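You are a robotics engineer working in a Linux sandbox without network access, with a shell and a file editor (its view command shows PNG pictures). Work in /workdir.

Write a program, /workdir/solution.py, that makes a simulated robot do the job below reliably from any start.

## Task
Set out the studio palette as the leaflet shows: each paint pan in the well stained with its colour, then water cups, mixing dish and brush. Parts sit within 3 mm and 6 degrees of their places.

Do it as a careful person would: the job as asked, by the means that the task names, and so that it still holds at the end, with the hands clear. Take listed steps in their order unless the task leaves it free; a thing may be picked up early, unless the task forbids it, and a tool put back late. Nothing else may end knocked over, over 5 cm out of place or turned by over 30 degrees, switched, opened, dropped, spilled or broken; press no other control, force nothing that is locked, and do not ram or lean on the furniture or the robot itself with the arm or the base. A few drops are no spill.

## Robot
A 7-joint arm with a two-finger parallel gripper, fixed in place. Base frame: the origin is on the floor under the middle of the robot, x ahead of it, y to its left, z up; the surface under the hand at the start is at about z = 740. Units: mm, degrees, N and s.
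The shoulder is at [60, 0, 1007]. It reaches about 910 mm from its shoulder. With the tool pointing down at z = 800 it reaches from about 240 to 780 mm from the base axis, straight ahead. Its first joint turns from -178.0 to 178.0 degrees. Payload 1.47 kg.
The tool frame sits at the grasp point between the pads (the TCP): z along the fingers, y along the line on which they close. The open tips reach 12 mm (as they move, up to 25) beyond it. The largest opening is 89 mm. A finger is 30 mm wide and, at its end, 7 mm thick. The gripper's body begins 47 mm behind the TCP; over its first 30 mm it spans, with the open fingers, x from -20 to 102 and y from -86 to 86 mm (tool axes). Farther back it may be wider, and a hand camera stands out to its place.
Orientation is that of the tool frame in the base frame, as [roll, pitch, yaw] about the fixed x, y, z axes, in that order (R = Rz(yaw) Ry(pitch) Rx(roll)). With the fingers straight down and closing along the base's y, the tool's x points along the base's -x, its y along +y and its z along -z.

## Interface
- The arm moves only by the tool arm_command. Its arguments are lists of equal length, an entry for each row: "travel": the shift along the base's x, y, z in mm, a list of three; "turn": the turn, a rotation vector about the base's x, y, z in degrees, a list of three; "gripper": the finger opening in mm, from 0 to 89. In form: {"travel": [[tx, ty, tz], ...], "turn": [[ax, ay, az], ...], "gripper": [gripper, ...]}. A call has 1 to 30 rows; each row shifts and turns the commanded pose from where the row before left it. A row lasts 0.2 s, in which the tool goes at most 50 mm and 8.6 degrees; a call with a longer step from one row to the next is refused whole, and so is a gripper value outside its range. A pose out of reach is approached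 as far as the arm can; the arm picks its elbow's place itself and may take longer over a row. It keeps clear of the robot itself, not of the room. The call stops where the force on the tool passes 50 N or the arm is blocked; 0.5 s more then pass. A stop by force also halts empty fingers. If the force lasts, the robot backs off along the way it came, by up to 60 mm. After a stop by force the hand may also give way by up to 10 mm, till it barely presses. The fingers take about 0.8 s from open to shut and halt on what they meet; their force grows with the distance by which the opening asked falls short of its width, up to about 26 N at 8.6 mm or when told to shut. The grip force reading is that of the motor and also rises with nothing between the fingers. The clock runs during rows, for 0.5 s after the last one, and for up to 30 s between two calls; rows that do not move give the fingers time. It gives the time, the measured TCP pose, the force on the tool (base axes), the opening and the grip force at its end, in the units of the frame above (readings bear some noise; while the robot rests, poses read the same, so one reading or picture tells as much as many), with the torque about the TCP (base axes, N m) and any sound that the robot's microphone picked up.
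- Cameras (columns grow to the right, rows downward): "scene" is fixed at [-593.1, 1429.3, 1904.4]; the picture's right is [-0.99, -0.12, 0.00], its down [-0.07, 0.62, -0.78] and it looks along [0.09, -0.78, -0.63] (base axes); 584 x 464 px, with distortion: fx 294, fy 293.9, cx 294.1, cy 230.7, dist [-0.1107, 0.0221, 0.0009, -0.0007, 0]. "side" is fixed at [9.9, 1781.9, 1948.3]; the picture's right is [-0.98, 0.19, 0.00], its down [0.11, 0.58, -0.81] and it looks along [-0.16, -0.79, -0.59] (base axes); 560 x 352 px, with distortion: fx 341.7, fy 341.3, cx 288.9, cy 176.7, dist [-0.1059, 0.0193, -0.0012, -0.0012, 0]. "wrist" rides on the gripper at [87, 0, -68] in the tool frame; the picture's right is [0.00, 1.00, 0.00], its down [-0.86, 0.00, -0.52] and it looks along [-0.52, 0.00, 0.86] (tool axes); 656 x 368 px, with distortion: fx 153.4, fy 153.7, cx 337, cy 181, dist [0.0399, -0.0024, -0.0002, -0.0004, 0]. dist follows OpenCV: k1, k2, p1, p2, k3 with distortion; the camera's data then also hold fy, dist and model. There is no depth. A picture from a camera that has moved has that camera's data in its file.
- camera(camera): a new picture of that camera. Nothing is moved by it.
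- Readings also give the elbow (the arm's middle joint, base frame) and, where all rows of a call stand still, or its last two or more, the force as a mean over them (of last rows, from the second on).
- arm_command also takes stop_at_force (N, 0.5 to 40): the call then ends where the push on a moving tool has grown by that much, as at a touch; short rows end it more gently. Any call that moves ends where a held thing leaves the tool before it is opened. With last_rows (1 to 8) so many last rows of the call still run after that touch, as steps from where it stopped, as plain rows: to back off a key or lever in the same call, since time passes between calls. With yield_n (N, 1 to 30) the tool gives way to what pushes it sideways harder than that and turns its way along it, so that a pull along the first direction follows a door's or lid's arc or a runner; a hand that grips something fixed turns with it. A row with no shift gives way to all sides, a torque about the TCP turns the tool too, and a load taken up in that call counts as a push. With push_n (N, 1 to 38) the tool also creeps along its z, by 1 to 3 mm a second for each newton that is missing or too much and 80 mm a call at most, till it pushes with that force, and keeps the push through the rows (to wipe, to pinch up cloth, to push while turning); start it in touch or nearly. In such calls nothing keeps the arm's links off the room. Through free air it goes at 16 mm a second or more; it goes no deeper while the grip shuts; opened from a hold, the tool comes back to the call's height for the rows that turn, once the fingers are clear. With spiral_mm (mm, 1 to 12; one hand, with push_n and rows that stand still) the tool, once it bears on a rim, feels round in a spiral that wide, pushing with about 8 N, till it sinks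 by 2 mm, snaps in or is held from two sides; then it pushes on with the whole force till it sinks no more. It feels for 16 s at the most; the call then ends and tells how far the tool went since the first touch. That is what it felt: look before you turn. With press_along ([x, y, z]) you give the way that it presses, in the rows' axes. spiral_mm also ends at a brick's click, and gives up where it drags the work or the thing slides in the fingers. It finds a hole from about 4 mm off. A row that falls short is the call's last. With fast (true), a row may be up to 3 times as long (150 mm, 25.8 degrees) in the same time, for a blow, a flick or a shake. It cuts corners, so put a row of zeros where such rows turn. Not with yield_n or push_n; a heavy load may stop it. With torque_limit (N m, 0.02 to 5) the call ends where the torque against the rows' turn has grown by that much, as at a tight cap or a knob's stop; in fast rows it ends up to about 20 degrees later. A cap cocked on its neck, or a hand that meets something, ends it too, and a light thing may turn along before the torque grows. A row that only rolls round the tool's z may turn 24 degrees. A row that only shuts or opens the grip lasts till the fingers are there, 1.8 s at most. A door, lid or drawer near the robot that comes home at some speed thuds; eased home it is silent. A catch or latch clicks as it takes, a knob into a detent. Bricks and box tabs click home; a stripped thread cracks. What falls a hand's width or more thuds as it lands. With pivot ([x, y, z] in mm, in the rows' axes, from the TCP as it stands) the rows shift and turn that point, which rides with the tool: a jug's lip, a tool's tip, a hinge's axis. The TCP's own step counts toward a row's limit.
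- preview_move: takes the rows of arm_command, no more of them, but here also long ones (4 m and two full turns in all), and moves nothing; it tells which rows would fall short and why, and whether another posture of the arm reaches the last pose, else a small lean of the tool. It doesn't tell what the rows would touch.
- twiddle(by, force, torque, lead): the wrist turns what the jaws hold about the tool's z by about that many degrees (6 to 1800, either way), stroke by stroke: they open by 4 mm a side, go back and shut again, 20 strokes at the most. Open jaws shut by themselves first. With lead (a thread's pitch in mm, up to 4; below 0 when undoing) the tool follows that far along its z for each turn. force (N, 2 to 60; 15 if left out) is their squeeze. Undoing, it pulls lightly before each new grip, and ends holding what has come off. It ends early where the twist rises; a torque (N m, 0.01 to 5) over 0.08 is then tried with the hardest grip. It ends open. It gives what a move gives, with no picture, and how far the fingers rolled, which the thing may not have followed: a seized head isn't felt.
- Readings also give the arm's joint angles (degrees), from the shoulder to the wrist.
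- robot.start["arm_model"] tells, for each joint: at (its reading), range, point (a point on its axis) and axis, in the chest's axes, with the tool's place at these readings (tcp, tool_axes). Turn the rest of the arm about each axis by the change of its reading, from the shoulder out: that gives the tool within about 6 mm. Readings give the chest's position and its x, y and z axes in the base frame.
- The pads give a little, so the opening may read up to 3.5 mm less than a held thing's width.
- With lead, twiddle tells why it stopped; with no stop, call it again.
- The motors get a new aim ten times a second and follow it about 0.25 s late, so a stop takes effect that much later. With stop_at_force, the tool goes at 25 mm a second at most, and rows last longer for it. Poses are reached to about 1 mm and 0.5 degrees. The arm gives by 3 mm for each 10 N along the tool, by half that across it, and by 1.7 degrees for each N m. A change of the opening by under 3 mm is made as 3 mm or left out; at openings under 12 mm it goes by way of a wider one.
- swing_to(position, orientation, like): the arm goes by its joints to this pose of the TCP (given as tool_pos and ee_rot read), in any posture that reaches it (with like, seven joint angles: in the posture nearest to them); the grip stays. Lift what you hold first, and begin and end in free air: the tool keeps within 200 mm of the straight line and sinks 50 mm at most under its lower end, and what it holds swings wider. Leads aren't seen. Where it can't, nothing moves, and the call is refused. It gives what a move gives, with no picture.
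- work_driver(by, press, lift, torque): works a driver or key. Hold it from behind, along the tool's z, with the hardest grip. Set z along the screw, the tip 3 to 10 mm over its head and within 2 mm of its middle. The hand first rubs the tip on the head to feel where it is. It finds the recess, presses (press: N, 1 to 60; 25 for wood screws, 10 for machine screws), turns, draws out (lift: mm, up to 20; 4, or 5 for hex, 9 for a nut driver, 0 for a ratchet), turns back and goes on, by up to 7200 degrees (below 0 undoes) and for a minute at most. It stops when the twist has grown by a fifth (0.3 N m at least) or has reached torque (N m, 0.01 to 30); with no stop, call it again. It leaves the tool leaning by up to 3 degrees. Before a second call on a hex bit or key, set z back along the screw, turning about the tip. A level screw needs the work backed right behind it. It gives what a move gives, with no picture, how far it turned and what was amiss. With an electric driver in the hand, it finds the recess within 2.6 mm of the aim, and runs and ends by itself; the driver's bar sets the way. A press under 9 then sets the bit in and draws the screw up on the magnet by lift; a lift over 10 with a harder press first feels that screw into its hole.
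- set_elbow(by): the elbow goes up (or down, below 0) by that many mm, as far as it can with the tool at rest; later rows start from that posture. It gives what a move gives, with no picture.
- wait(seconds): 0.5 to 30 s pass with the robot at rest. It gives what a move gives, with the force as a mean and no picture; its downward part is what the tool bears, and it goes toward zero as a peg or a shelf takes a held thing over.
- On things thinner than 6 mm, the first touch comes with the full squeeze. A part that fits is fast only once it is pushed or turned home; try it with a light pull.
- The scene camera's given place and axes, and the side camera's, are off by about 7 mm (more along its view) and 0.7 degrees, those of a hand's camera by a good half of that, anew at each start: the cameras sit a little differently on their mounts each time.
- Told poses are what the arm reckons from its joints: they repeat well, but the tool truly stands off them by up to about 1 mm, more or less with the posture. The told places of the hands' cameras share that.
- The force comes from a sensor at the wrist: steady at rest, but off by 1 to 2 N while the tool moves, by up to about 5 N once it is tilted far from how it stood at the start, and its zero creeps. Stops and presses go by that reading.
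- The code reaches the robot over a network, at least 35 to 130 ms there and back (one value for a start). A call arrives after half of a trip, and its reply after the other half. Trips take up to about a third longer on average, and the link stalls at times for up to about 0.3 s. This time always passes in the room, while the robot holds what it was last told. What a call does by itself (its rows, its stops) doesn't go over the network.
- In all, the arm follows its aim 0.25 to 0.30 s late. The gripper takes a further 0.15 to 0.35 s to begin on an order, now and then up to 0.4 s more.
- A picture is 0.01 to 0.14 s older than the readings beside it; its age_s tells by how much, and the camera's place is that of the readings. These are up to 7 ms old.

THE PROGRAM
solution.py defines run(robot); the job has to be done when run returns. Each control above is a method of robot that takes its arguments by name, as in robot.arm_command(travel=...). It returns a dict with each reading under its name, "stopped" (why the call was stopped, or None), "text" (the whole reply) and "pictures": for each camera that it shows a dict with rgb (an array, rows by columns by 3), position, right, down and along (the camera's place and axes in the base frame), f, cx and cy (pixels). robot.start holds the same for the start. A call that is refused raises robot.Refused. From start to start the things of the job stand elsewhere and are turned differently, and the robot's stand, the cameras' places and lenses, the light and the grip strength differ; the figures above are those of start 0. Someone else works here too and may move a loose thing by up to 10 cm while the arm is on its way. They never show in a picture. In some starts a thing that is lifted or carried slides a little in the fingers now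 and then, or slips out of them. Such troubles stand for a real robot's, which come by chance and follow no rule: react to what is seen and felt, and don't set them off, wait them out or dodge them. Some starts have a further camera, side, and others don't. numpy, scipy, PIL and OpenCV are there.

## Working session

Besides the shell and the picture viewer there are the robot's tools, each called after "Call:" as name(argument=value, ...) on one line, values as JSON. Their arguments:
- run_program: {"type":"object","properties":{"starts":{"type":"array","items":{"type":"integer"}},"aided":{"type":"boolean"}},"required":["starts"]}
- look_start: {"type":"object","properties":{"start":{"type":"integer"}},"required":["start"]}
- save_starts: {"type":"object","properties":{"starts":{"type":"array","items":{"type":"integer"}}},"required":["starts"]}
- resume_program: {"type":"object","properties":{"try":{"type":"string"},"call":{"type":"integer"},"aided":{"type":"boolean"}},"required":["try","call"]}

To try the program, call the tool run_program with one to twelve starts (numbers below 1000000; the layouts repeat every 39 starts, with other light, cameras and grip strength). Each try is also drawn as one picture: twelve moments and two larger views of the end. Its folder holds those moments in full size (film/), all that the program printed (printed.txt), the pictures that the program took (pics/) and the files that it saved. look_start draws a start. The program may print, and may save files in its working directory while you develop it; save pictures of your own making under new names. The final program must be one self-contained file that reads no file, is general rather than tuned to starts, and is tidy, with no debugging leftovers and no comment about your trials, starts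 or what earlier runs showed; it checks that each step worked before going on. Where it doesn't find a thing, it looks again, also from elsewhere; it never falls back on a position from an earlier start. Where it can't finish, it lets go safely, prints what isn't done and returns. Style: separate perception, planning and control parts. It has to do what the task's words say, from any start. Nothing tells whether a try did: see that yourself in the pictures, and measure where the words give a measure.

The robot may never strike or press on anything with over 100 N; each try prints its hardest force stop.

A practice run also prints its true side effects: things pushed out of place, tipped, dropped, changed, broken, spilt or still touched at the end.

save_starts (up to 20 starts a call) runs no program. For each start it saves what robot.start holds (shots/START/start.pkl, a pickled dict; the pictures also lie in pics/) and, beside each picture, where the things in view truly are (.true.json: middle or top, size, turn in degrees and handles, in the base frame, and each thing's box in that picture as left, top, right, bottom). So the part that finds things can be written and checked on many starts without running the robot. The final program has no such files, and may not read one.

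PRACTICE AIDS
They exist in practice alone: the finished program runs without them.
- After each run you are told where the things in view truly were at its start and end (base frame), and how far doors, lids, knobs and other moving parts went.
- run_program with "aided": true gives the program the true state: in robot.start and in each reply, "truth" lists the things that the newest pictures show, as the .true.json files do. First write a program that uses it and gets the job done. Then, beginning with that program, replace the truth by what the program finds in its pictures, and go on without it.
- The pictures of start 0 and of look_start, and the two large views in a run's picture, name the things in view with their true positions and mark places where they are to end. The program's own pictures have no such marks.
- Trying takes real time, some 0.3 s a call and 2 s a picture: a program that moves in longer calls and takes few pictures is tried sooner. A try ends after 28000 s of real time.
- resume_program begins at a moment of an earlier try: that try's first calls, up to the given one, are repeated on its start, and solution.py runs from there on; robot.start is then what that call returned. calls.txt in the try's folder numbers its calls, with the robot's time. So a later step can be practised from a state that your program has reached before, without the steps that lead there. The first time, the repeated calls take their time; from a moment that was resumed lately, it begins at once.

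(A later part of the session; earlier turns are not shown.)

```bash
cd /workdir; cat src/70_job.py
```

```text
# =============================================================================
# The job
# =============================================================================

TOLERANCE = np.array([2.1, 3.0, 5.5])
ATTEMPTS, SURVEYS = 10, 8


class Job:
    """Finds the things and sets them out one by one."""

    def __init__(self, robot):
        self.robot = robot
        self.arm = Arm(robot)
        self.hand = Hand(self.arm)
        self.kinematics = self.arm.kinematics
        self.ground = None
        self.parts, self.placed, self.dropped = {}, set(), set()
        self.cradle, self.fixtures = [], []
        self.surveys = 0

    # Looking ---------------------------------------------------------------

    def others(self, *names):
        return [part for name, part in self.parts.items() if name not in names]

    def room(self, name=None):
        """The room for handling the named part, or for moving about among all of them."""
        blocks = self.cradle + self.fixtures
        if name == "mixing dish" and name in self.parts and self.hand.held is None:
            blocks.append(self.parts[name].pieces()[0])
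        return Room(self.ground, self.others(name), blocks, 14.0 * bool(self.dropped))

    def look_at(self, room, point, distance, heading, lean):
        """A picture of a point, from as near to the wished side as the arm and the room allow."""
        if self.hand.held is None:
            self.arm.grip = OPEN
        changes = sorted(itertools.product((0, -25, 25, -50, 50, -90, 90), (0, 12, -12, 25, 40)),
                         key=lambda change: abs(change[0]) / 2 + abs(change[1]))
        tries = 0
        for aside, more in changes:
            tool = viewpoint(point, distance, heading + aside, lean + more, room.cruise)
            if tries < 3 and room.is_open(tool, OPEN) and self.kinematics.posture(tool) is not None:
                tries += 1
                if self.arm.travel(tool, room):
                    return [self.arm.look()]
        return []

    def spot_the_palette(self):
        """A picture that shows the palette and its rough pose; the hand turns about to find it."""
        arm, start = self.arm, self.arm.raised(self.arm.tool, TABLE_GUESS + 300)
        for angle in (None, 0, 35, -35, 70, -70, 105, -105):
            if angle is not None and not arm.swing(pose(turn(Z * angle) @ (420, 0, start[2, 3]), hand_axes(angle, 15))):
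                continue
            view = arm.look()
            palette, score = spot_palette(view)
            if score > 0.45:
                palette, share = calibrate([view], palette, arm.mount)
                if share > 0.5:
                    return view, palette
        raise Trouble("the palette is not in sight")

    def find_palette(self):
        """Measures the palette and the camera's mount from several sides and by a light touch."""
        arm = self.arm
        view, palette = self.spot_the_palette()
        views, room = [view], Room(Ground(palette))
        for distance, aside, lean in ((230, 0, 20), (190, 60, 35), (170, 110, 0), (190, -50, 30),
                                      (160, -110, -5), (150, 0, 50), (150, -60, -15)):
            views += self.look_at(room, palette[:3, 3], distance, self.kinematics.azimuth(palette[:3, 3]) + aside, lean)
            palette, share = calibrate(views, palette, arm.mount)
        if share < 0.5:
            raise Trouble("the palette could not be measured")
        spots = [carry(palette, (x, -90, tip_reach(0))) for x in (-130, 130)]
        spot = min(spots, key=lambda s: abs(np.linalg.norm(s[:2]) - 480))
        touch = pose(spot, hand_axes(self.kinematics.azimuth(spot)))
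        arm.grip = 0.0
        if arm.travel(shifted(touch, Z * 8), room) and not arm.feel(shifted(touch, -Z * 4), 1.0, 2):
            arm.follow([arm.aim])
            if abs(arm.tool[2, 3] - spot[2]) < 3.5:
                palette = calibrate(views, shifted(palette, Z * (arm.tool[2, 3] - spot[2])), arm.mount, True)[0]
        arm.move(shifted(arm.aim, Z * 40))
        self.ground = Ground(palette)
        return views

    def palette_in(self, view, hidden=()):
        """The palette's pose as a close picture shows it, or None; notes it if the palette has slid."""
        view = view.without(hidden)
        palette, share = palette_nearby(view, self.ground.palette, self.placed)
        if share < 0.65:
            rival = palette_nearby(view, self.ground.palette, self.placed, far=True)
            palette, share = rival if rival[1] > share + 0.1 else (palette, share)
        if share < 0.5:
            return None
        if np.abs(difference(self.ground.palette, palette) * (1, 1, 1, 1, 1, 2)).max() > 1:
            self.lay_palette(palette)
        return palette

    def lay_palette(self, palette):
        self.ground.lay_palette(palette, self.placed)
        self.parts.update({name: at_home(name, palette) for name in self.placed})

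    def find_palette_again(self):
        """Looks from high above for a palette that is not where it was."""
        centre = self.ground.palette[:3, 3]
        for aside in (0, 50, -50):
            for view in self.look_at(self.room(), centre, 260, self.kinematics.azimuth(centre) + aside, 10):
                rough = spot_palette(view, centre[2])[0]
                palette, share = palette_nearby(view, rough, self.placed, far=True)
                if share > 0.5:
                    return self.lay_palette(palette)
        raise Trouble("the palette is not in sight")

    def survey(self, views=()):
        """Looks all round the palette, each time from other sides, and takes stock of the loose parts."""
        palette, room, views = self.ground.palette, self.room(), list(views)
        twist = (0, 40, -40)[self.surveys % 3]
        for x, y, aside, lean in SURVEY:
            point = carry(palette, (x, y, 0))
            views += self.look_at(room, point, 190, self.kinematics.azimuth(point) + aside + twist, lean)
        self.ground = Ground(palette, views)
        earlier, self.parts = self.parts, {}
        self.lay_palette(palette)
        self.take_stock(views, self.surveys > 0)
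        for name in CUPS:
            self.find_cup(name, views, [earlier[cup] for cup in CUPS if cup in earlier])
        for name, part in earlier.items():
            if name not in self.parts and distinct([part], self.others()):
                self.parts[name] = part
        self.surveys += 1
        self.note_cradle()

    def take_stock(self, views, thorough):
        """Finds dish, brush and pans in pictures of the whole mat."""
        ground = self.ground
        low, high = ground.surroundings()
        for name, box in (("mixing dish", (low + 30, high - 30)), ("brush", ((-80, 110), (80, 180))),
                          ("brush", (low + 30, high - 30))):
            if name not in self.parts:
                part = recognise(name, views, ground, *box, self.others())
                self.parts.update({name: part} if part else {})
        missing = [name for name in PAN_WELLS if name not in self.parts]
        if missing:
            fits = search([PAINTED_PAN, WHITE_PAN], views, ground, low, high, thorough)
            self.parts.update(name_pans(fits, missing, views, ground, self.others()))

    def find_cup(self, name, views, earlier):
        """A cup shows little from afar, so each likely spot is looked at closely."""
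        if name in self.parts:
            return
        fits = search([CUP], views, self.ground, *self.ground.surroundings(), self.surveys > 0)
        for guess in distinct([fit for fit in fits if fit.score > 0.2] + earlier, self.others())[:4]:
            cup = self.seek(name, guess, 16)[0]
            if cup:
                self.parts[name] = cup
                return

    def note_cradle(self):
        """A brush that lies above the mat is on its cradle, which stays behind."""
        brush = self.parts.get("brush")
        if brush and not self.cradle and not self.ground.is_on_palette(brush.centre):
            if brush.centre[2] - self.ground.height(brush.centre) > BRUSH_RADIUS + 5:
                axes = pose(brush.centre, turn(Z * bearing(brush.pose[:3, 2])))
                self.cradle = [carry(axes, corners((x - 5, -14, -10), (x + 5, 14, 6))) for x in (-FORK_X, FORK_X)]

    def inspect(self, part, distance=135):
        """Close pictures of a part from two sides, or three if it does not lie flat."""
        room, heading = self.room(), self.kinematics.azimuth(part.centre)
        sides = [(heading + aside, 0) for aside in (-50, 50)]
        if part.shape is not BRUSH and part.tilt > 45:
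            axis = heading + wrap(bearing(part.pose[:3, 2]) - heading, 180)
            sign = -1 if axis > heading else 1
            sides = [(axis + sign * aside, lean) for aside, lean in ((15, -8), (90, 20), (165, -8))]
        elif distance > 135 or (part.shape is not BRUSH and part.tilt > 6):
            sides = [(heading + aside, lean) for aside, lean in ((-85, 0), (0, 15), (85, 0))]
        if self.kinematics.spin(self.arm.tool) > 0:
            sides.reverse()
        distance += 0.6 * (part.shape.radius - 25)
        return [view for side in sides for view in self.look_at(room, part.centre, distance, *side)]

    def seek(self, name, guess, reach):
        """The named part as seen from close by, if it lies within reach of a guess, and the pictures."""
        views = self.inspect(guess)
        part = views and confirmed(guess, views, self.ground)
        if part and abs(part.tilt - guess.tilt) < 30:
            return part, views
        spot = self.ground.local(guess.centre)[:2]
        for size in (16, reach, reach)[:1 + 2 * (reach > 16)]:
            if size > 16:
                views = self.inspect(Part(PAINTED_PAN, pose(guess.centre)), 230 if len(views) else 200)
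            part = views and recognise(name, views, self.ground, spot - size, spot + size, self.others(name))
            if part:
                views = self.inspect(part) + (views if size == 16 else [])
                part = confirmed(part, views, self.ground)
            if part:
                return part, views
        return None, views

    def find(self, name):
        """Where the named part is now, and close pictures of it; looks ever more widely."""
        for again in (False, True, True):
            if again and self.surveys < SURVEYS:
                self.survey()
            if name in self.parts:
                part, views = self.seek(name, self.parts[name], 128)
                if part:
                    self.parts[name] = part = Part(part.shape, levelled(part), part.score)
                    return part, views
                del self.parts[name]
        raise Lost("it was not found")

    def aligned(self, views, hidden=()):
        """Those of the pictures that show the palette, freed by it of the arm's small errors."""
        seen = [(view, self.palette_in(view, hidden)) for view in views]
        return [view.aligned(palette, self.ground.palette) for view, palette in seen if palette is not None]

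    def sits_right(self, name, views):
        """Whether aligned pictures show the named part seated in its place."""
        palette, shape = self.ground.palette, SHAPES[name]
        views = [view.without(self.others(name)) for view in views] if shape is DISH else views
        part = fit_part(shape, palette @ HOMES[name], views, LEVEL)
        if len(views) > 1:
            askew = fit_part(shape, palette @ HOMES[name], views)
            part = askew if askew.score > 1.25 * part.score else part
        return part.score > 0.7 * SURE[shape] and (off_home(name, part, palette) < TOLERANCE).all()

    def is_home(self, name, views):
        """Whether a part that has just been seen or let go is in its place."""
        part = self.parts[name]
        return ((off_home(name, part, self.ground.palette) < TOLERANCE + (3, 2, 3)).all()
                and self.sits_right(name, self.aligned(views, [part])))

    # Handling --------------------------------------------------------------

    def pick(self, name, part, views, aside=False):
        """Picks a part up by the best plan that the arm can carry out, after a last look."""
        arm, room = self.arm, self.room(name)
        for plan in Planner(self.kinematics, room).plans(name, part, aside):
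            tool = part.pose @ plan.grip
            arm.grip = plan.width + SLACK
            if not arm.travel(backed(tool, HOVER), room, [backed(tool, HOVER / 2), tool, shifted(tool, Z * 40)]):
                continue
            view = arm.look()
            last = fit_part(part.shape, part.pose, [view], LEVEL)
            if last.score < 0.5 * part.score or np.linalg.norm(last.centre - part.centre) > 3:
                raise Trouble("the part has moved")
            part = fit_part(part.shape, part.pose, [view, view, *views[:3]], (2, 2, 0.1, 0.1, 0.1, 3))
            self.hand.take(part, plan.grip, plan.width)
            return plan
        return None

    def carry_to(self, name, tool, height):
        """Brings the held part to a height above a pose of the hand."""
        arrived = self.arm.travel(shifted(tool, Z * height), self.room(name), [tool])
        self.hand.check_hold()
        if not arrived:
            raise Trouble("the place is out of reach")

    def line_up(self, name, home, height):
        """Holds the part so high over its place; gives the hand's pose that will seat it."""
        arm, hand = self.arm, self.hand
        for _ in range(4):
            over = shifted(self.ground.palette @ home @ inverse(hand.held), Z * height)
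            if np.abs(difference(arm.aim, over)).max() > 12:
                self.carry_to(name, shifted(over, -Z * height), height)
            view = hand.look()
            hand.check_hold()
            palette = self.palette_in(view, [hand.part()])
            if palette is None:
                self.find_palette_again()
                continue
            seated = palette @ home @ inverse(hand.held)
            change = np.abs(difference(arm.aim, shifted(seated, Z * height))).max()
            if change <= 12:
                arm.move(shifted(seated, Z * height))
            if change < 3:
                return seated
        raise Trouble("the part could not be lined up")

    def put_home(self, name, plan):
        """Lines the held part up over its place, lowers it in and lets go."""
        arm, hand = self.arm, self.hand
        height = WELL_DEPTH + 8
        for attempt in range(3):
            seated = self.line_up(name, plan.home, height)
            short = hand.lower(seated)
            if short > 4.2 and attempt == 2 and hand.shape is not BRUSH:
                short = hand.jiggle(seated)
            hand.check_hold()
            if short < 4.2:
                self.parts[name] = hand.let_go(Z)
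                return
            arm.move(shifted(seated, Z * height))
        raise Trouble("the part does not go in")

    def set_down(self, name, tool):
        """Sets the held part down on the mat, for a new grip."""
        arm, hand = self.arm, self.hand
        self.carry_to(name, tool, 30)
        arm.feel(shifted(tool, -Z * 5), 1.5, 3, 12)
        if arm.tool[2, 3] - tool[2, 3] > 9 and hand.is_holding():
            self.fixtures.append(hand.part().centre + corners((-35, -35, -10), (35, 35, 5)))
            raise Trouble("something lies on that spot")
        part = hand.let_go(-arm.tool[:3, 2])
        self.parts[name] = Part(part.shape, self.as_it_falls(part))

    def as_it_falls(self, part):
        """The pose in which a part that is let go will probably come to lie."""
        rotation = part.pose[:3, :3]
        if part.shape is not BRUSH and part.tilt < 45:
            rotation = Rotation.align_vectors([Z], [rotation[:, 2]])[0].as_matrix() @ rotation
        return pose((*part.centre[:2], self.ground.rest_heights(part.shape, rotation[None], part.centre[None])[0, 0]),
                    rotation)

    def free_the_hand(self, name):
        """After a mishap: sets down what the fingers still hold and notes where the part may be."""
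        arm, hand = self.arm, self.hand
        if hand.held is None:
            return
        if hand.is_holding():
            ends = Planner(self.kinematics, self.room(name)).set_downs(hand.part(), inverse(hand.held), hand.width)
            for cost, tool, _ in sorted(ends, key=lambda end: end[0])[:3]:
                with contextlib.suppress(Trouble):
                    if cost < np.inf and hand.is_holding():
                        return self.set_down(name, tool)
        if hand.is_holding():
            arm.feel(shifted(arm.tool, -Z * 150), 3, 3)
        part = hand.let_go(Z)
        self.parts[name] = Part(part.shape, self.as_it_falls(part))
        self.dropped.add(name)

    def loose_near(self, part, name):
        """The gaps between a part and the loose ones other than the named."""
        points = np.vstack(part.pieces())[::3, None, :2]
        return {other: np.linalg.norm(points - np.vstack(loose.pieces())[::3, :2], axis=2).min()
                for other, loose in self.parts.items() if other != name and other not in self.placed}

    def clear_the_way(self, name, part, gap):
        """Moves aside the nearest loose thing within a gap of a part; tells whether there was one."""
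        gaps = self.loose_near(part, name)
        for other in sorted((other for other in gaps if gaps[other] < gap), key=gaps.get)[:2]:
            try:
                plan = self.pick(other, *self.find(other), aside=True)
                if plan:
                    self.set_down(other, plan.release)
                    return True
            except Lost:
                continue
            finally:
                self.free_the_hand(other)
        return False

    def bring_home(self, name):
        """One go at a part; tells whether it is then in its place."""
        self.clear_the_way(name, at_home(name, self.ground.palette), 12)
        part, views = self.find(name)
        if self.is_home(name, views):
            return True
        plan = self.pick(name, part, views)
        if plan is None:
            if not self.clear_the_way(name, part, 55):
                raise Trouble("there is no way to grip it")
        elif plan.home is None:
            self.set_down(name, plan.release)
        else:
            self.put_home(name, plan)
            return self.is_home(name, [self.arm.look()])
        return False

    def set_out(self, name):
        """Brings one part to its place, in as many goes as that takes."""
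        self.placed.discard(name)
        self.lay_palette(self.ground.palette)
        for _ in range(ATTEMPTS):
            try:
                if self.bring_home(name):
                    self.placed.add(name)
                    self.dropped.discard(name)
                    return self.lay_palette(self.ground.palette)
            except Lost:
                return
            except Trouble:
                self.free_the_hand(name)

    def doubtful(self):
        """Those placed parts that pictures of the whole palette do not show in their places."""
        palette, room = self.ground.palette, self.room()
        views = []
        for x, y, aside in ((-70, -50, -50), (-70, 50, 50), (70, 50, -50), (70, -50, 50)):
            point = carry(palette, (x, y, 0))
            views += self.look_at(room, point, 160, self.kinematics.azimuth(point) + aside, 5)
        if len(self.aligned(views)) < 2:
            self.find_palette_again()
        views = self.aligned(views)
        return [name for name in HOMES if name in self.placed and not self.sits_right(
            name, best_views(views, self.parts[name].centre, 3, SHAPES[name] is CUP))]

    def work(self):
        self.survey(self.find_palette())
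        if len(self.parts) < len(HOMES):
            self.survey()
        for stage in STAGES:
            for name in stage:
                self.set_out(name)
            for name in self.doubtful() + [name for name in stage if name not in self.placed]:
                self.set_out(name)

    def withdraw(self):
        self.arm.move(self.arm.raised(self.arm.aim, TABLE_GUESS + 150))
        self.arm.set_grip(OPEN)


# Points of the palette's frame to look at: x, y, the camera's turn from outward and the hand's lean.
SURVEY = ((-170, -130, 0, 15), (-350, -130, -40, 15), (-350, 0, 40, 10), (-330, 150, -30, 15), (-170, 150, 30, 25),
          (0, 150, -20, 30), (170, 150, 40, 25), (220, 120, -70, 10), (350, 150, 0, 15), (340, 110, 70, 5),
          (370, 0, -40, 10), (210, 0, 30, 10), (350, -140, 40, 15), (180, -140, -30, 15), (0, -150, 20, 15))


def run(robot):
    job = Job(robot)
    try:
        job.work()
    except Trouble as trouble:
        print(f"Stopped: {trouble}.")
    job.withdraw()
    undone = [name + " pan" * (name in PAN_WELLS) for name in HOMES if name not in job.placed]
    print("Not set out: " + ", ".join(undone) + "." if undone else "The palette is set out.")
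```

```bash
cd /workdir; cat src/00_head.py src/10_shapes.py src/15_solids.py
```

```text
"""Sets out the studio palette: paint pans, water cups, mixing dish and brush.

The file has five parts: geometry and the shapes of things, perception (the
wrist camera), planning (postures, grips, places), control (the arm) and the
job itself.  Lengths are in mm and angles in degrees; a pose is a 4 x 4 matrix.
"""
import collections
import contextlib
import copy
import functools
import itertools

import cv2
import numpy as np
from scipy.optimize import linear_sum_assignment
from scipy.spatial.transform import Rotation

# =============================================================================
# Geometry
# =============================================================================

X, Y, Z = np.eye(3)


def unit(v):
    v = np.asarray(v, float)
    return v / (np.linalg.norm(v, axis=-1, keepdims=True) + 1e-12)


def turn(vector):
    """Rotation matrix of a rotation vector in degrees."""
    return cv2.Rodrigues(np.radians(np.asarray(vector, float)))[0]


def turn_vector(matrix):
    return Rotation.from_matrix(matrix).as_rotvec(degrees=True)


def angle_between(a, b):
    return float(np.degrees(np.arccos(np.clip(unit(a) @ unit(b), -1, 1))))


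def bearing(v):
    return float(np.degrees(np.arctan2(v[1], v[0])))


def wrap(angle, period=360.0):
    return (angle + period / 2) % period - period / 2


def pose(position=(0, 0, 0), rotation=None):
    t = np.eye(4)
    t[:3, 3] = position
    if rotation is not None:
        t[:3, :3] = rotation
    return t


def inverse(t):
    return pose(-t[:3, 3] @ t[:3, :3], t[:3, :3].T)


def carry(t, points):
    """Points of a pose's own frame, given in the frame that the pose is told in."""
    return np.asarray(points, float) @ t[:3, :3].T + t[:3, 3]


def shifted(t, by):
    return pose(t[:3, 3] + by, t[:3, :3])


def nudged(t, step):
    """A pose shifted by step[:3] and turned by step[3:], in its own axes."""
    return t @ pose(step[:3], turn(step[3:6]))


def difference(a, b):
    """The step that nudges pose a to pose b."""
    d = inverse(a) @ b
    return np.r_[d[:3, 3], turn_vector(d[:3, :3])]


def hand_axes(heading, lean=0.0):
    """Tool axes pointing down, camera toward the heading, fingers leaning that way."""
    return turn(Z * heading) @ turn(-Y * lean) @ np.diag([1.0, -1.0, -1.0])


def corners(low, high):
    return np.array(list(itertools.product(*zip(low, high))), float)


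# =============================================================================
# The things, as the leaflet shows them
# =============================================================================

# The palette's frame lies in its top face: x to the right, y toward the back row.
TABLE_GUESS = 740.0
PALETTE_LOW, PALETTE_HIGH = np.array([-153.0, -132.0]), np.array([153.0, 103.0])
MAT_LEVEL, TABLE_LEVEL, WELL_DEPTH = -13.0, -24.0, 7.0
PLAY = 0.7
TALLEST = 300.0
MAT_GREY = 130.0

PAN_SIZE = np.array([26.0, 38.0, 16.0])
CUP_RADIUS, CUP_HEIGHT = 19.0, 34.0
DISH_SIZE = np.array([116.0, 80.0, 30.0])
TAB_SIZE = np.array([7.0, 42.0, 14.0])

# The pan wells in the leaflet's order: x, y, turn and the colour printed for each.
PAN_WELLS = {
    "grey": (92, 72, 0, (125, 130, 145)),
    "black": (46, 72, 0, (45, 45, 48)),
    "blue": (0, 72, 0, (45, 60, 185)),
    "teal": (-46, 72, 0, (45, 160, 165)),
    "green": (-92, 72, 0, (55, 135, 50)),
    "white": (-122, 23, 90, (225, 230, 238)),
    "beige": (-122, -23, 90, (205, 175, 140)),
    "purple": (122, -23, 90, (95, 45, 150)),
    "brown": (122, 23, 90, (92, 62, 46)),
    "yellow": (-92, -72, 0, (210, 200, 33)),
    "gold": (-46, -72, 0, (190, 140, 35)),
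    "orange": (0, -72, 0, (218, 116, 33)),
    "red": (46, -72, 0, (200, 35, 40)),
    "pink": (92, -72, 0, (210, 98, 153)),
}
CUP_WELLS = {"first cup": (64.0, 24.0), "second cup": (64.0, -24.0)}
DISH_WELL = (-30.0, 0.0)
BRUSH_RADIUS, CRADLE_HEIGHT = 5.4, 9.6
FORK_X, FORK_Y, FORK_SADDLE, FORK_TOP = 28.0, -114.7, 5.5, 15.0


def ring(radius, z, count):
    """Points of a level circle and their outward directions."""
    a = np.linspace(0, 2 * np.pi, count, endpoint=False)
    out = np.c_[np.cos(a), np.sin(a), np.zeros(count)]
    return out * radius + Z * z, out


def frame_line(width, length, z, spacing, share=0.8):
    """Points on the sides of a level rectangle and their outward directions."""
    points, out = [], []
    for across, along, half, run in ((X, Y, width / 2, length), (Y, X, length / 2, width)):
        steps = np.linspace(-0.5, 0.5, max(2, round(run * share / spacing) + 1)) * run * share
        for side in (-1, 1):
            points += [across * side * half + along * s + Z * z for s in steps]
            out += [across * side] * len(steps)
    return np.array(points), np.array(out)


def palette_edges():
    """The edges of the palette's top face: points, the way to their bright side and whose well they bound."""
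    edges = {}
    for name, (x, y, angle, _) in PAN_WELLS.items():
        width, length = (PAN_SIZE[1::-1] if angle else PAN_SIZE[:2]) + 2 * PLAY
        points, out = frame_line(width, length, 0, 6, 0.7)
        edges[name] = (points + (x, y, 0), out)
    for name, (x, y) in CUP_WELLS.items():
        points, out = ring(CUP_RADIUS + PLAY, 0, 20)
        edges[name] = (points + (x, y, 0), out)
    points, out = frame_line(*(DISH_SIZE[:2] + 2 * PLAY), 0, 6, 0.9)
    edges["mixing dish"] = (points + (*DISH_WELL, 0), out)
    points, out = frame_line(*(PALETTE_HIGH - PALETTE_LOW), 0, 7, 0.85)
    edges["palette"] = (points + (*(PALETTE_HIGH + PALETTE_LOW) / 2, 0), -out)
    points, bright = (np.vstack(column) for column in zip(*edges.values()))
    return points, bright, np.repeat(list(edges), [len(out) for _, out in edges.values()])


# The hand, in the tool's frame.
CAMERA_PLACE = np.array([87.0, 0.0, -68.0])
CAMERA_AXIS = unit([-0.52, 0.0, 0.86])
OPEN = 89.0


def tip_reach(opening):
    """How far the fingertips stand beyond the TCP; they swing on an arc."""
    return float(np.sqrt(52.0 ** 2 - (opening / 2 - 10.0) ** 2) - 26.6)


RIDGE, STEP, EDGE = range(3)
ANY_WAY = (0.0, 0.0, 0.0, -1.0)


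def box_ring(width, length, z):
    return np.array([(x * width / 2, y * length / 2, z)
                     for x, y in ((1, -1), (1, 1), (-1, 1), (-1, -1))])


def round_rings(profile, count):
    return [ring(radius, z, count)[0] for radius, z in profile]


class Shape:
    """A kind of part: a solid of level rings (top first) and the lines that pictures show of it.

    A line is a bright RIDGE, a STEP toward a paler side, or just an EDGE.  It
    shows when the camera is on the side of both its gates and when the first
    three numbers of "lit", a direction, point upward by more than the fourth.
    The rests are the ways in which the part may lie, each with its period of turn.
    """

    def __init__(self, kind, rings, rests, grain):
        self.kind, self.rests, self.grain = kind, rests, grain
        self.rings = np.array(rings, float)
        self.is_round = self.rings.shape[1] > 4
        self.radius = float(np.linalg.norm(self.rings, axis=2).max())
        self.ahead = np.roll(self.rings, -1, 1)
        walls = unit(np.cross(self.rings[1:] - self.rings[:-1], (self.ahead - self.rings)[:-1]))
        cap = np.broadcast_to(Z, walls[:1].shape)
        self.faces = np.concatenate([cap, walls, -cap])
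        self.skin = self._skin()
        self.pieces = [self.skin]
        self.half = np.abs(self.skin).max(0)
        self._lines = []

    def _skin(self):
        """Points all over the solid's wall."""
        points = []
        for upper, lower in zip(self.rings, self.rings[1:]):
            for share in np.linspace(0, 1, int(abs(upper[0, 2] - lower[0, 2]) / 7) + 2):
                level = upper + (lower - upper) * share
                for a, b in zip(level, np.roll(level, -1, 0)):
                    points += list(np.linspace(a, b, int(np.linalg.norm(b - a) / 7) + 1, endpoint=False))
        return np.unique(np.round(points, 2), axis=0)

    def ring_edges(self, level):
        """The edges of a ring: both ends, the face above and the face below."""
        return zip(self.rings[level], self.ahead[level], self.faces[level], self.faces[level + 1])

    def wall_edges(self, level):
        """The edges that run down from a ring: both ends and both faces."""
        faces = self.faces[level + 1]
        return zip(self.rings[level], self.rings[level + 1], np.roll(faces, 1, 0), faces)

    def line(self, a, b, look, toward, gates, weight, lit=ANY_WAY):
        length = np.linalg.norm(b - a)
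        count = max(1, round(length / (4 * self.grain)))
        for share in (np.arange(count) + 0.5) / count:
            self._lines.append((a + (b - a) * share, unit(b - a), toward, gates, look,
                                weight * length / count, lit))

    def outline(self, edges, look, weight, inward=False, lit=None):
        """Lines where edges bound the part's picture; lit is the least rise of the face seen."""
        for a, b, one, other in edges:
            for seen, unseen in ((one, other), (other, one)):
                self.line(a, b, look, (one + other) * (-1 if inward else 1), (seen, -unseen), weight,
                          ANY_WAY if lit is None else (*seen, lit))

    def creases(self, edges, weight):
        """Lines between two faces in sight, of which the upper one is paler."""
        for a, b, one, other in edges:
            for upper, lower in ((one, other), (other, one)):
                self.line(a, b, STEP, upper - lower, (upper, lower), weight, (*unit(upper - lower), 0.2))

    def rim(self, inward, downward, weight, lit=ANY_WAY):
        """A bright line round the top, which reaches so far onto the top and down the wall."""
        for a, b, _, out in self.ring_edges(0):
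            for top, wall in ((1, 1), (1, -1), (-1, 1))[:3 if downward else 2]:
                middle = -(out * inward * (top > 0) + Z * downward * (wall > 0)) / 2
                self.line(a + middle, b + middle, RIDGE, out + Z, (top * Z, wall * out), weight, lit)

    def band(self, level, z, paler, weight, lit=None):
        """A step round the wall below a ring, paler upward (1) or downward (-1)."""
        upper, lower = self.rings[level], self.rings[level + 1]
        points = upper + (lower - upper) * (z - upper[0, 2]) / (lower[0, 2] - upper[0, 2])
        for a, b, out in zip(points, np.roll(points, -1, 0), self.faces[level + 1]):
            self.line(a, b, STEP, paler * Z, (out, out), weight, ANY_WAY if lit is None else (*out, lit))

    def finished(self):
        (self.points, self.along, self.toward, self.gates, self.looks, self.weights,
         self.lit) = (np.array(column) for column in zip(*self._lines))
        return self

    def weights_from(self, eyes, ups):
        """How much each line counts from eyes, with ups pointing up; both in the shape's frame."""
        shown = ups @ self.lit[:, :3].T > self.lit[:, 3]
        for gate in (self.gates[:, 0], self.gates[:, 1]):
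            shown &= eyes @ gate.T > (gate * self.points).sum(1)
        return self.weights * shown * np.sqrt(np.abs(1 - (unit(eyes) @ self.along.T) ** 2))


def pan_solid():
    width, length, height = PAN_SIZE
    rings = [box_ring(width, length, height / 2), box_ring(width, length, 3 - height / 2),
             box_ring(width - 3.6, length - 3.6, -height / 2)]
    rests = [(np.eye(3), 180), (turn(Y * 90), 360), (turn(Y * 59), 360),
             (turn(X * 90), 360), (turn(Y * 180), 180)]
    return Shape("pan", rings, rests, 1.25)


def pan_shape(paint):
    """Deep paint sets off a pan's white rim; any paint but white shows as a band on its walls."""
    shape = pan_solid()
    upper = [*shape.ring_edges(0), *shape.wall_edges(0)]
    lower = [*shape.wall_edges(1), *shape.ring_edges(1), *shape.ring_edges(2)]
    if paint == "white":
        shape.outline(upper, STEP, 1.0, True, 0.35)
        shape.outline(upper, EDGE, 0.15)
    else:
        shape.band(0, -1.5, -1, 0.8)
        shape.outline(shape.wall_edges(0), EDGE, 0.5)
    if paint == "deep":
        shape.rim(1.5, 1.2, 1.0)
    else:
        shape.creases(upper, 1.0)
    if paint == "pale":
        shape.outline(shape.ring_edges(0), EDGE, 1.0)
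    shape.outline(lower, STEP, 0.8, True, 0.35)
    shape.creases([*shape.wall_edges(1), *shape.ring_edges(2)], 0.6)
    shape.outline(lower, EDGE, 0.15)
    return shape.finished()


def pan_rim():
    shape = pan_solid()
    shape.rim(1.5, 1.2, 1.0)
    return shape.finished()


def cup_shape():
    """Polished steel: a standing cup shows only its rim, a lying one its ends and dark mouth."""
    top = CUP_HEIGHT / 2
    rings = round_rings([(CUP_RADIUS, top), (CUP_RADIUS, 3 - top), (CUP_RADIUS - 1.8, -top)], 24)
    shape = Shape("cup", rings, [(np.eye(3), 0), (turn(Y * 90), 360)], 1.25)
    shape.rim(1.2, 0.0, 1.0, (*Z, 0.5))
    for a, b, _, out in shape.ring_edges(0):
        shape.line(a, b, STEP, -Z, (-Z, out), 1.0, (*unit(out - Z * 0.5), 0.5))
        shape.line(a - 1.2 * out, b - 1.2 * out, STEP, out, (Z, Z), 0.8)
    for a, b, bevel, _ in shape.ring_edges(2):
        out = unit(bevel * (1, 1, 0))
        shape.line(a, b, STEP, Z, (bevel, bevel), 1.0, (*unit(out - Z * 0.3), 0.5))
    for a, b, one, other in shape.wall_edges(0):
        for gates in ((one, -other), (-one, other)):
            shape.line(a, b, EDGE, one, gates, 0.25, (*-Z, -0.5))
    return shape.finished()


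def dish_shape():
    length, width, height = DISH_SIZE
    rings = [box_ring(length, width, height / 2 - TAB_SIZE[2]), box_ring(length, width, -height / 2)]
    shape = Shape("dish", rings, [(np.eye(3), 180)], 2.2)
    shape.rim(2.5, 0.0, 1.0)
    tab = box_ring(*TAB_SIZE[:2], height / 2)
    for a, b in zip(tab, np.roll(tab, -1, 0)):
        shape.line(a, b, EDGE, np.cross(b - a, Z), (Z, Z), 0.6)
    shape.pieces.append(np.vstack([tab, tab - Z * TAB_SIZE[2]]))
    return shape.finished()


def brush_shape():
    """The brush lies along its z, the bristles at the lower end."""
    profile = [(2.8, 85), (BRUSH_RADIUS, 35), (BRUSH_RADIUS, -36), (4.8, -61.5), (4.8, -72), (1.0, -85)]
    shape = Shape("brush", round_rings(profile, 12), [(turn(Y * 90), 360)], 1.7)
    shape.outline([*shape.wall_edges(0), *shape.wall_edges(1)], STEP, 1.0)
    shape.outline([*shape.wall_edges(3), *shape.wall_edges(4)], STEP, 1.5)
    shape.outline(shape.ring_edges(0), STEP, 4.0)
    shape.band(1, -36, -1, 4.0, 0.3)
    shape.band(2, -61.5, 1, 4.0, 0.3)
    return shape.finished()


PAINTED_PAN, PALE_PAN, WHITE_PAN = pan_shape("deep"), pan_shape("pale"), pan_shape("white")
PAN_RIM, CUP, DISH, BRUSH = pan_rim(), cup_shape(), dish_shape(), brush_shape()
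CUPS = tuple(CUP_WELLS)
SHAPES = {name: {"white": WHITE_PAN, "beige": PALE_PAN}.get(name, PAINTED_PAN) for name in PAN_WELLS}
SHAPES.update({CUPS[0]: CUP, CUPS[1]: CUP, "mixing dish": DISH, "brush": BRUSH})

# Where each part belongs, in the palette's frame and in the order of the work.
HOMES = {name: pose((x, y, PAN_SIZE[2] / 2 - WELL_DEPTH), turn(Z * angle))
         for name, (x, y, angle, _) in PAN_WELLS.items()}
HOMES.update({name: pose((*well, CUP_HEIGHT / 2 - WELL_DEPTH)) for name, well in CUP_WELLS.items()})
HOMES["mixing dish"] = pose((*DISH_WELL, DISH_SIZE[2] / 2 - WELL_DEPTH))
HOMES["brush"] = pose((0, FORK_Y, FORK_SADDLE + BRUSH_RADIUS), turn(Y * 90))
STAGES = (tuple(PAN_WELLS), CUPS, ("mixing dish",), ("brush",))
```

```bash
cd /workdir; cat src/20_view.py src/25_ground.py
```

```text
# =============================================================================
# Perception: pictures
# =============================================================================


class Mount:
    """The wrist camera's told place on the hand, and how far it truly sits off it (in its own axes)."""

    def __init__(self, picture, tool):
        self.place = carry(inverse(tool), picture["position"])
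        self.error = np.zeros(6)


class View:
    """A picture of the wrist camera with the state of the hand that took it."""

    def __init__(self, picture, tool, opening, mount):
        self.rgb = np.ascontiguousarray(picture["rgb"], np.uint8)
        axes = np.array([picture["right"], picture["down"], picture["along"]], float).T
        self.told = pose(carry(tool, mount.place), Rotation.from_matrix(axes).as_matrix())
        self.focal = np.array([picture["f"], picture.get("fy", picture["f"])])
        self.middle = np.array([picture["cx"], picture["cy"]])
        self.distortion = picture.get("dist", [0.0] * 5)
        self.tool, self.opening, self.mount = tool, opening, mount
        smooth = cv2.GaussianBlur(self.rgb.astype(np.float32), (0, 0), 0.6)
        self.grey, tone = smooth.mean(2), np.log(smooth + 30)
        self.tone = np.dstack([tone, tone.min(2)])
        self.busy = cv2.dilate(np.sqrt(np.abs(cv2.cornerMinEigenVal(tone.min(2), 21))), np.ones((15, 15)))
        self.refresh()

    def refresh(self):
        """Takes over the newest knowledge of the camera's mount."""
        self.camera = nudged(self.told, self.mount.error)
        self.eye = self.camera[:3, 3]
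        self.clear = self._unhidden()

    def project(self, points, camera=None):
        camera = self.camera if camera is None else camera
        local = (points - camera[:3, 3]) @ camera[:3, :3]
        depth = np.maximum(local[..., 2], 1e-3)
        x, y = local[..., 0] / depth, local[..., 1] / depth
        k1, k2, p1, p2, k3 = self.distortion
        r = np.minimum(x * x + y * y, 9.0)
        u = x * k + 2 * p1 * x * y + p2 * (r + 2 * x * x)
        v = y * k + 2 * p2 * x * y + p1 * (r + 2 * y * y)
        return np.stack([u, v], -1) * self.focal + self.middle

    def _unhidden(self):
        """The pixels that the hand does not cover."""
        mask = np.ones(self.rgb.shape[:2], np.uint8)
        half, tip = self.opening / 2, tip_reach(self.opening)
        pieces = [corners((-20, -60, -70), (30, 60, -43))]
        for side in (-1, 1):
            knuckle = corners((-17, side * (half - 1), tip - 62), (17, side * (half + 19), tip - 38))
            pieces.append(np.vstack([corners((-12, side * (half - 1), tip - 1),
                                             (12, side * (half + 8), tip + 1)),
                                     corners((-16, side * (half - 1), tip - 40),
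                                             (16, side * (half + 11), tip - 16))]))
            pieces.append(np.vstack([knuckle, corners((-20, side * 10, -70), (22, side * 60, -60))]))
        for piece in pieces:
            outline = np.clip(self.project(carry(self.tool, piece)), -2000, 2000)
            cv2.fillConvexPoly(mask, cv2.convexHull(np.round(outline).astype(np.int32)), 0)
        mask[:2], mask[-2:], mask[:, :2], mask[:, -2:] = 0, 0, 0, 0
        return mask

    def without(self, parts):
        """The same picture with what these parts cover left out."""
        view = copy.copy(self)
        view.clear = self.clear.copy()
        for piece in (piece for part in parts for piece in part.pieces()):
            if carry(inverse(self.camera), piece)[:, 2].min() > 15:
                outline = cv2.convexHull(np.round(self.project(piece)).astype(np.int32))
                cv2.fillConvexPoly(view.clear, outline, 0)
        return view

    def above(self, point):
        """The same picture down to a little below a point."""
        view = copy.copy(self)
        view.clear = self.clear * (np.arange(len(self.clear)) < self.project(point)[1] + 5)[:, None]
        return view

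    def aligned(self, seen, known):
        """The same picture, its camera moved so that a thing seen at one pose lies at the known one."""
        view = copy.copy(self)
        view.told, view.camera, view.tool = (known @ inverse(seen) @ t for t in (self.told, self.camera, self.tool))
        view.eye = view.camera[:3, 3]
        return view

    def shows(self, pixels):
        return pick(self.clear, pixels) > 0

    def flattened(self, points):
        """The colours at a grid of points, and where they are in sight."""
        pixels = self.project(points)
        return sample(self.rgb, pixels).astype(np.float32), self.shows(pixels)


def sample(image, pixels, mode=cv2.INTER_LINEAR):
    """An image's values at pixels of shape (rows, columns, 2)."""
    pixels = np.clip(pixels, -50, 5000).astype(np.float32)
    return cv2.remap(image, pixels, None, mode, borderMode=cv2.BORDER_REPLICATE)


def pick(image, pixels):
    """An image's values at the nearest pixels."""
    column = np.clip(pixels[..., 0] + 0.5, 0, image.shape[1] - 1).astype(np.intp)
    row = np.clip(pixels[..., 1] + 0.5, 0, image.shape[0] - 1).astype(np.intp)
    return image[row, column]


def level_grid(frame, low, high, z, step):
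    """Points of a level patch of a frame: rows run along its y, columns along its x."""
    x, y = np.meshgrid(np.arange(low[0], high[0], step), np.arange(low[1], high[1], step))
    return carry(frame, np.stack([x, y, np.full_like(x, z, dtype=float)], -1))


def crossings(view, points, along, toward):
    """Pixels of edge points and the picture's directions across the edges."""
    pixels = view.project(points)
    run = unit(view.project(points + 0.1 * along) - pixels)
    across = np.stack([-run[..., 1], run[..., 0]], -1)
    side = ((view.project(points + 0.1 * toward) - pixels) * across).sum(-1)
    return pixels, across * np.where(side < 0, -1.0, 1.0)[..., None]


def best_peaks(response, offsets):
    """Place and height of the highest inner peak of each row of responses."""
    inner = response[:, 1:-1]
    peak = (inner >= response[:, :-2]) & (inner > response[:, 2:])
    index = np.where(peak, inner, -1e9).argmax(1) + 1
    rows = np.arange(len(response))
    a, b, c = (response[rows, index + k] for k in (-1, 0, 1))
    part = np.clip(0.5 * (a - c) / np.minimum(a - 2 * b + c, -1e-6), -1, 1)
    return offsets[index] + part * (offsets[1] - offsets[0]), np.where(peak.any(1), b, 0.0)


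def solve(residuals, start, spread, softness, trust=1.0, rounds=4):
    """Robust least squares about a prior of zero; gives the values and the residuals."""
    values = np.array(start, float)
    free = np.nonzero(spread)[0]
    prior = np.diag(1.0 / np.asarray(spread, float)[free] ** 2)
    misfit = residuals(values)
    steps = np.eye(len(values))[free] * 0.01
    slope = np.stack([(residuals(values + step) - misfit) / 0.01 for step in steps], 1)
    for _ in range(rounds):
        weight = trust / (1 + (misfit / softness) ** 2) ** 2 / softness ** 2
        change = np.linalg.solve((slope.T * weight) @ slope + prior,
                                 -(slope.T * weight) @ misfit - prior @ values[free])
        values[free] += change
        misfit = misfit + slope @ change
    return values, misfit


# =============================================================================
# Perception: the palette, and the camera's mount
# =============================================================================

EDGE_POINTS, EDGE_BRIGHT, EDGE_OWNERS = palette_edges()


def opponent(rgb):
    """Lightness and two colour contrasts."""
    r, g, b = np.moveaxis(np.asarray(rgb, np.float32), -1, 0)
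    return np.stack([(r + g + b) / 3, r - g, (r + g) / 2 - b], -1)


def palette_pattern(step, radius):
    """The palette on its mat from above, with the palette's origin in the middle."""
    size = 2 * radius + 1
    fine = 4
    image = np.full((size * fine, size * fine, 3), (110, 120, 130), np.float32)

    def paint(low, high, colour):
        a, b = (tuple(int(v) for v in np.round((np.array(c) / step + radius + 0.5) * fine))
                for c in (low, high))
        cv2.rectangle(image, a, b, colour, -1)

    paint(PALETTE_LOW, PALETTE_HIGH, (205, 205, 205))
    for x, y, angle, colour in PAN_WELLS.values():
        half = (PAN_SIZE[1::-1] if angle else PAN_SIZE[:2]) / 2
        paint((x, y) - half, (x, y) + half, colour)
    return cv2.resize(image, (size, size), interpolation=cv2.INTER_AREA)


def spot_palette(view, z=TABLE_GUESS - TABLE_LEVEL):
    """Rough pose of the palette in a picture and how well it matches (0 to 1)."""
    step, radius = 6.0, 30
    low = np.array([-500.0, -1000.0])
    fine, seen = view.flattened(level_grid(np.eye(4), low - step / 3, (1102, 1002), z, step / 3))

    def detail(rgb, valid):
        flat = opponent(rgb) * valid[..., None]
        around = cv2.GaussianBlur(flat, (0, 0), 5) / (cv2.GaussianBlur(valid, (0, 0), 5)[..., None] + 1e-3)
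        return ((flat - around) * valid[..., None]).astype(np.float32)

    valid = (cv2.blur(seen.astype(np.float32), (3, 3))[1::3, 1::3] > 0.99).astype(np.float32)
    image = detail(cv2.blur(fine, (3, 3))[1::3, 1::3], valid)
    pattern = palette_pattern(step, radius)
    pattern = detail(pattern, np.ones(pattern.shape[:2], np.float32))
    best = (0.0, np.eye(4))
    for angle in range(0, 360, 5):
        spin = cv2.getRotationMatrix2D((radius, radius), -angle, 1)
        turned = cv2.warpAffine(pattern, spin, pattern.shape[:2])
        match = cv2.matchTemplate(image, turned, cv2.TM_CCORR)
        row, column = np.unravel_index(match.argmax(), match.shape)
        window = image[row:row + len(turned), column:column + len(turned)]
        score = match[row, column] / (np.linalg.norm(window) * np.linalg.norm(turned) + 1e-6)
        if score > best[0]:
            x, y = low + step * (np.array([column, row]) + radius)
            best = (float(score), pose((x, y, z), turn(Z * angle)))
    return best[1], best[0]


def edge_marks(view, palette, placed, reach, slide):
    """Where a picture shows the palette's outline and empty wells: points, pixels, directions, number in sight.

    With slide, all the edges are first shifted together by up to so many pixels.
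    """
    view = view.without(at_home(name, palette) for name in placed)
    bright = EDGE_BRIGHT @ palette[:3, :3].T
    pixels, across = crossings(view, carry(palette, EDGE_POINTS), np.cross(bright, palette[:3, 2]), bright)
    good = view.shows(pixels - 2 * across) & view.shows(pixels + 2 * across) & ~np.isin(EDGE_OWNERS, list(placed))
    points, pixels, across = EDGE_POINTS[good], pixels[good], across[good]
    if len(points) < 10:
        return points[:0], pixels[:0], across[:0], 10
    if slide:
        shifts = np.array(list(itertools.product(range(-slide, slide + 1), repeat=2)))
        trial = pixels + shifts[:, None]
        gain = sample(view.grey, trial + 2 * across) - sample(view.grey, trial - 2 * across)
        pixels = pixels + shifts[np.clip(gain, -30, 30).sum(1).argmax()]
    offsets = np.arange(-reach, reach + 0.01, 0.25)
    line = pixels[:, None] + across[:, None] * offsets[:, None]
    rise = (sample(view.grey, line + across[:, None] / 2, cv2.INTER_CUBIC)
            - sample(view.grey, line - across[:, None] / 2, cv2.INTER_CUBIC))
    offset, height = best_peaks(rise, offsets)
    found = height > 5
    return points[found], (pixels + across * offset[:, None])[found], across[found], len(points)


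def rim_marks(view, palette, placed, reach):
    """The same for the rim of each pan in its well; these count less, as the pans have play."""
    view = view.without(at_home(name, palette) for name in placed if name not in PAN_WELLS)
    for name in placed:
        marks = SHAPES[name] is PAINTED_PAN and part_marks(view, PAN_RIM, palette @ HOMES[name], reach)
        if marks:
            points, pixels, across, _, strengths = marks
            found = strengths > 0.3
            yield carry(HOMES[name], points[found]), pixels[found], 0.5 * across[found], len(points)


def fit_palette(views, palette, mount, spread, stages, placed=()):
    """Fits the camera's mount and the palette's pose, which may be off by spread, to pictures.

    Gives the pose and the share of the marks in sight that were met.
    """
    base = palette
    values = np.r_[mount.error, np.zeros(6)]
    for reach, slide in stages:
        marks = []
        for view in views:
            pieces = [edge_marks(view, palette, placed, reach, slide * (view is views[-1])),
                      *(() if slide else rim_marks(view, palette, placed, reach))]
            marks.append([view, *(np.vstack(column) for column in zip(*pieces))])

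        def residuals(trial):
            moved = nudged(base, trial[6:])
            return np.concatenate([
                ((v.project(carry(moved, points), nudged(v.told, trial[:6])) - seen) * across).sum(1)
                for v, points, seen, across, _ in marks])

        for softness in (8, 3, 1.5) if slide else (reach / 3,):
            values, misfit = solve(residuals, values, spread, softness)
        palette = nudged(base, values[6:])
        if spread[0]:
            mount.error = values[:6].copy()
            for view in views:
                view.refresh()
    return palette, float((np.abs(misfit) < 1).sum() / sum(mark[-1].sum() for mark in marks))


def calibrate(views, palette, mount, height_known=False):
    """The palette's pose from several pictures (the newest last), along with the camera's mount."""
    spread = [4, 4, 6, 0.4, 0.4, 0.4, 30, 30, 0 if height_known else 10, 0, 0, 10]
    return fit_palette(views, palette, mount, spread, ((4, 12), (4, 0), (3, 0), (2, 0), (2, 0)))


def palette_nearby(view, palette, placed, far=False):
    """The palette's pose as one picture shows it, which also takes out the arm's small errors."""
    spread = [0] * 6 + ([20, 20, 0, 0, 0, 8] if far else [2, 2, 0, 0, 0, 0.5])
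    stages = ((4, 12), (5, 0), (2.5, 0), (2, 0)) if far else ((4, 0), (2.5, 0), (2, 0))
    return fit_palette([view], palette, view.mount, spread, stages, placed)


# =============================================================================
# Perception: the ground
# =============================================================================


def mosaic(views, points):
    """The colours at a grid of points, each the median of the three best views of it."""
    colours, merits = [], []
    for view in views:
        colour, seen = view.flattened(points)
        sight = view.eye - points
        colours.append(colour)
        merits.append(seen * sight[..., 2] / (sight ** 2).sum(-1))
    best = np.argsort(-np.array(merits), 0)[:3]
    colours = np.take_along_axis(np.array(colours), best[..., None], 0)
    seen = np.take_along_axis(np.array(merits), best, 0) > 0
    return np.median(np.where(seen[..., None], colours, colours[:1]), 0), seen[0]


class Ground:
    """The heights of table, mat and palette, and of the tall things that stand behind them.

    Its maps keep the frame that the palette had when they were made.
    """

    LOW, HIGH = np.array([-700, -400]), np.array([700, 500])

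    def __init__(self, palette, views=None):
        """Without pictures, all that lies well behind the palette counts as tall."""
        self.frame = self.palette = palette
        self.bare = np.full((self.HIGH - self.LOW)[::-1], TABLE_LEVEL, np.float32)
        if views:
            self.mat_low, self.mat_high = self._mat_outline(views)
            self.tall = self._tall_things(views)
            white = np.median(mosaic(views, level_grid(palette, PALETTE_LOW, PALETTE_HIGH, 0, 5))[0], (0, 1))
            self.cast = white / white.mean()
            self.paint(self.bare, carry(palette, corners((*self.mat_low, 0), (*self.mat_high, 0))), MAT_LEVEL)
        else:
            self.tall = self.bare.copy()
            self.tall[int(PALETTE_HIGH[1] + 115 - self.LOW[1]):] = TALLEST
        self.lay_palette(palette)

    def lay_palette(self, palette, placed=()):
        """Takes the palette, which may slide on the mat, to lie at this pose with these parts in it."""
        self.palette, self.floor = palette, self.bare.copy()

        def box(middle, size, level):
            self.paint(self.floor, carry(palette, box_ring(*size, 0) + (*middle, 0)), level)

        box((PALETTE_HIGH + PALETTE_LOW) / 2, PALETTE_HIGH - PALETTE_LOW, 0.0)
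        for x in (-FORK_X, FORK_X):
            box((x, FORK_Y), (6, 24), FORK_TOP)
            box((x, FORK_Y), (8, 14), FORK_SADDLE)
        for name in (name for name in HOMES if name != "brush"):
            pieces = [carry(palette @ HOMES[name], piece) for piece in SHAPES[name].pieces]
            if name in placed:
                for piece in pieces:
                    self.paint(self.floor, piece, self.local(piece)[:, 2].max())
            else:
                middle = pieces[0].mean(0)
                self.paint(self.floor, pieces[0] + 2.5 * unit(pieces[0] - middle), -WELL_DEPTH)

    def paint(self, heights, points, level):
        """Sets a map of heights to a level within the outline of some points."""
        cells = np.round(self.local(points)[:, :2] - self.LOW).astype(np.int32)
        return cv2.fillConvexPoly(heights, cv2.convexHull(cells), float(level))

    def _mat_outline(self, views):
        """The first long straight edge on each side of the palette."""
        step, low, high = 2.0, np.array([-520.0, -320.0]), np.array([520.0, 320.0])
        picture, seen = mosaic(views, level_grid(self.frame, low, high, MAT_LEVEL, step))
        tone = cv2.GaussianBlur(np.log(picture + 10), (0, 0), 0.8)
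        hue = tone - 0.7 * tone.mean(2, keepdims=True)
        outline = np.zeros((2, 2))
        for axis in (0, 1):
            rise = np.gradient(hue, axis=1 - axis) * seen[..., None]
            across = np.arange(low[1 - axis], high[1 - axis], step)
            span = np.abs(across) < 130 if axis == 0 else np.abs(np.abs(across) - 240) < 80
            profile = np.linalg.norm(np.median(np.compress(span, rise, axis), axis), axis=1)
            places = np.arange(low[axis], high[axis], step)
            for side, (sign, start) in enumerate(((-1, PALETTE_LOW[axis]), (1, PALETTE_HIGH[axis]))):
                outward = np.nonzero(sign * (places - start) > 25)[0][::sign]
                first = np.argmax(profile[outward] > 0.3 * profile[outward].max())
                outline[side, axis] = places[outward[first + profile[outward[first:first + 3]].argmax()]]
        return outline

    def _tall_things(self, views):
        """Heights for the leaflet and other large pale things beyond the mat, which lean back."""
        step = 5
        points = level_grid(self.frame, self.LOW, self.HIGH, TABLE_LEVEL, step)
        picture, seen = mosaic(views, points)
        hue = picture / (picture.mean(2, keepdims=True) + 1)
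        tint = np.linalg.norm(hue - np.median(hue[seen & self.is_on_palette(points)], 0), axis=2)
        behind = self.local(points)[..., 1] - self.mat_high[1]
        table = np.median(tint[seen & (behind > 15) & (behind < 45)])
        pale = (behind > 15) & (~seen | (tint < 0.5 * table))
        pale = cv2.morphologyEx(pale.astype(np.uint8), cv2.MORPH_OPEN, np.ones((3, 3), np.uint8))
        count, labels, stats, _ = cv2.connectedComponentsWithStats(pale)
        large = np.isin(labels, 1 + np.nonzero(stats[1:, cv2.CC_STAT_AREA] * step ** 2 > 6000)[0])
        large = np.maximum.accumulate(large, 0).astype(np.uint8)
        depth = cv2.distanceTransform(cv2.dilate(large, np.ones((3, 3), np.uint8)), cv2.DIST_L2, 3)
        heights = np.minimum(TABLE_LEVEL + depth * step * 4, TALLEST).astype(np.float32)
        return cv2.resize(heights, self.bare.shape[::-1], interpolation=cv2.INTER_LINEAR)

    def light(self, view):
        """How bright a picture is, by the mat, and the colour of its light, by the palette."""
        points = level_grid(self.frame, self.mat_low + 5, self.mat_high - 5, MAT_LEVEL, 10)
        colours, seen = view.flattened(points)
        seen &= ~self.is_on_palette(points, 15)
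        return self.cast * (np.median(colours[seen]) / MAT_GREY if seen.sum() > 20 else 1.0)

    def surroundings(self):
        """The corners of the box in which parts may lie."""
        return self.mat_low - 46, self.mat_high + (46, 70)

    def local(self, points):
        return carry(inverse(self.frame), points)

    def height(self, points, heights=None):
        """The height of the floor (or of another map of heights) under points."""
        cells = self.local(points)[..., :2] - self.LOW
        return pick(self.floor if heights is None else heights, cells) + self.frame[2, 3]

    def downhill(self, point, radius):
        """The way in which the floor steps down round a point, or None where it is level."""
        around, out = ring(radius, 0, 24)
        slope = -self.height(point + around) @ out
        return unit(slope) if np.linalg.norm(slope) > 15 else None

    def rest_heights(self, shape, rotations, spots):
        """For each rotation, the heights at which a part meets the floor with its middle over spots."""
        skin = shape.skin @ rotations.transpose(0, 2, 1)
        lowest = np.argsort(skin[..., 2], 1)[:, :len(shape.skin) * 2 // 3:len(shape.skin) // 60 + 1]
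        skin = np.take_along_axis(skin, lowest[..., None], 1)
        stride = (1, self.floor.shape[1])
        cells = (np.round(skin @ self.frame[:3, :2]) @ stride).astype(np.int32)[..., None] \
            + (np.round(self.local(spots)[:, :2] - self.LOW) @ stride).astype(np.int32)
        return (self.floor.take(cells, mode="clip") - skin[..., 2:].astype(np.float32)).max(1) + self.frame[2, 3]

    def is_on_palette(self, point, margin=0.0):
        spot = carry(inverse(self.palette), point)[..., :2]
        return ((spot > PALETTE_LOW - margin) & (spot < PALETTE_HIGH + margin)).all(-1)
```

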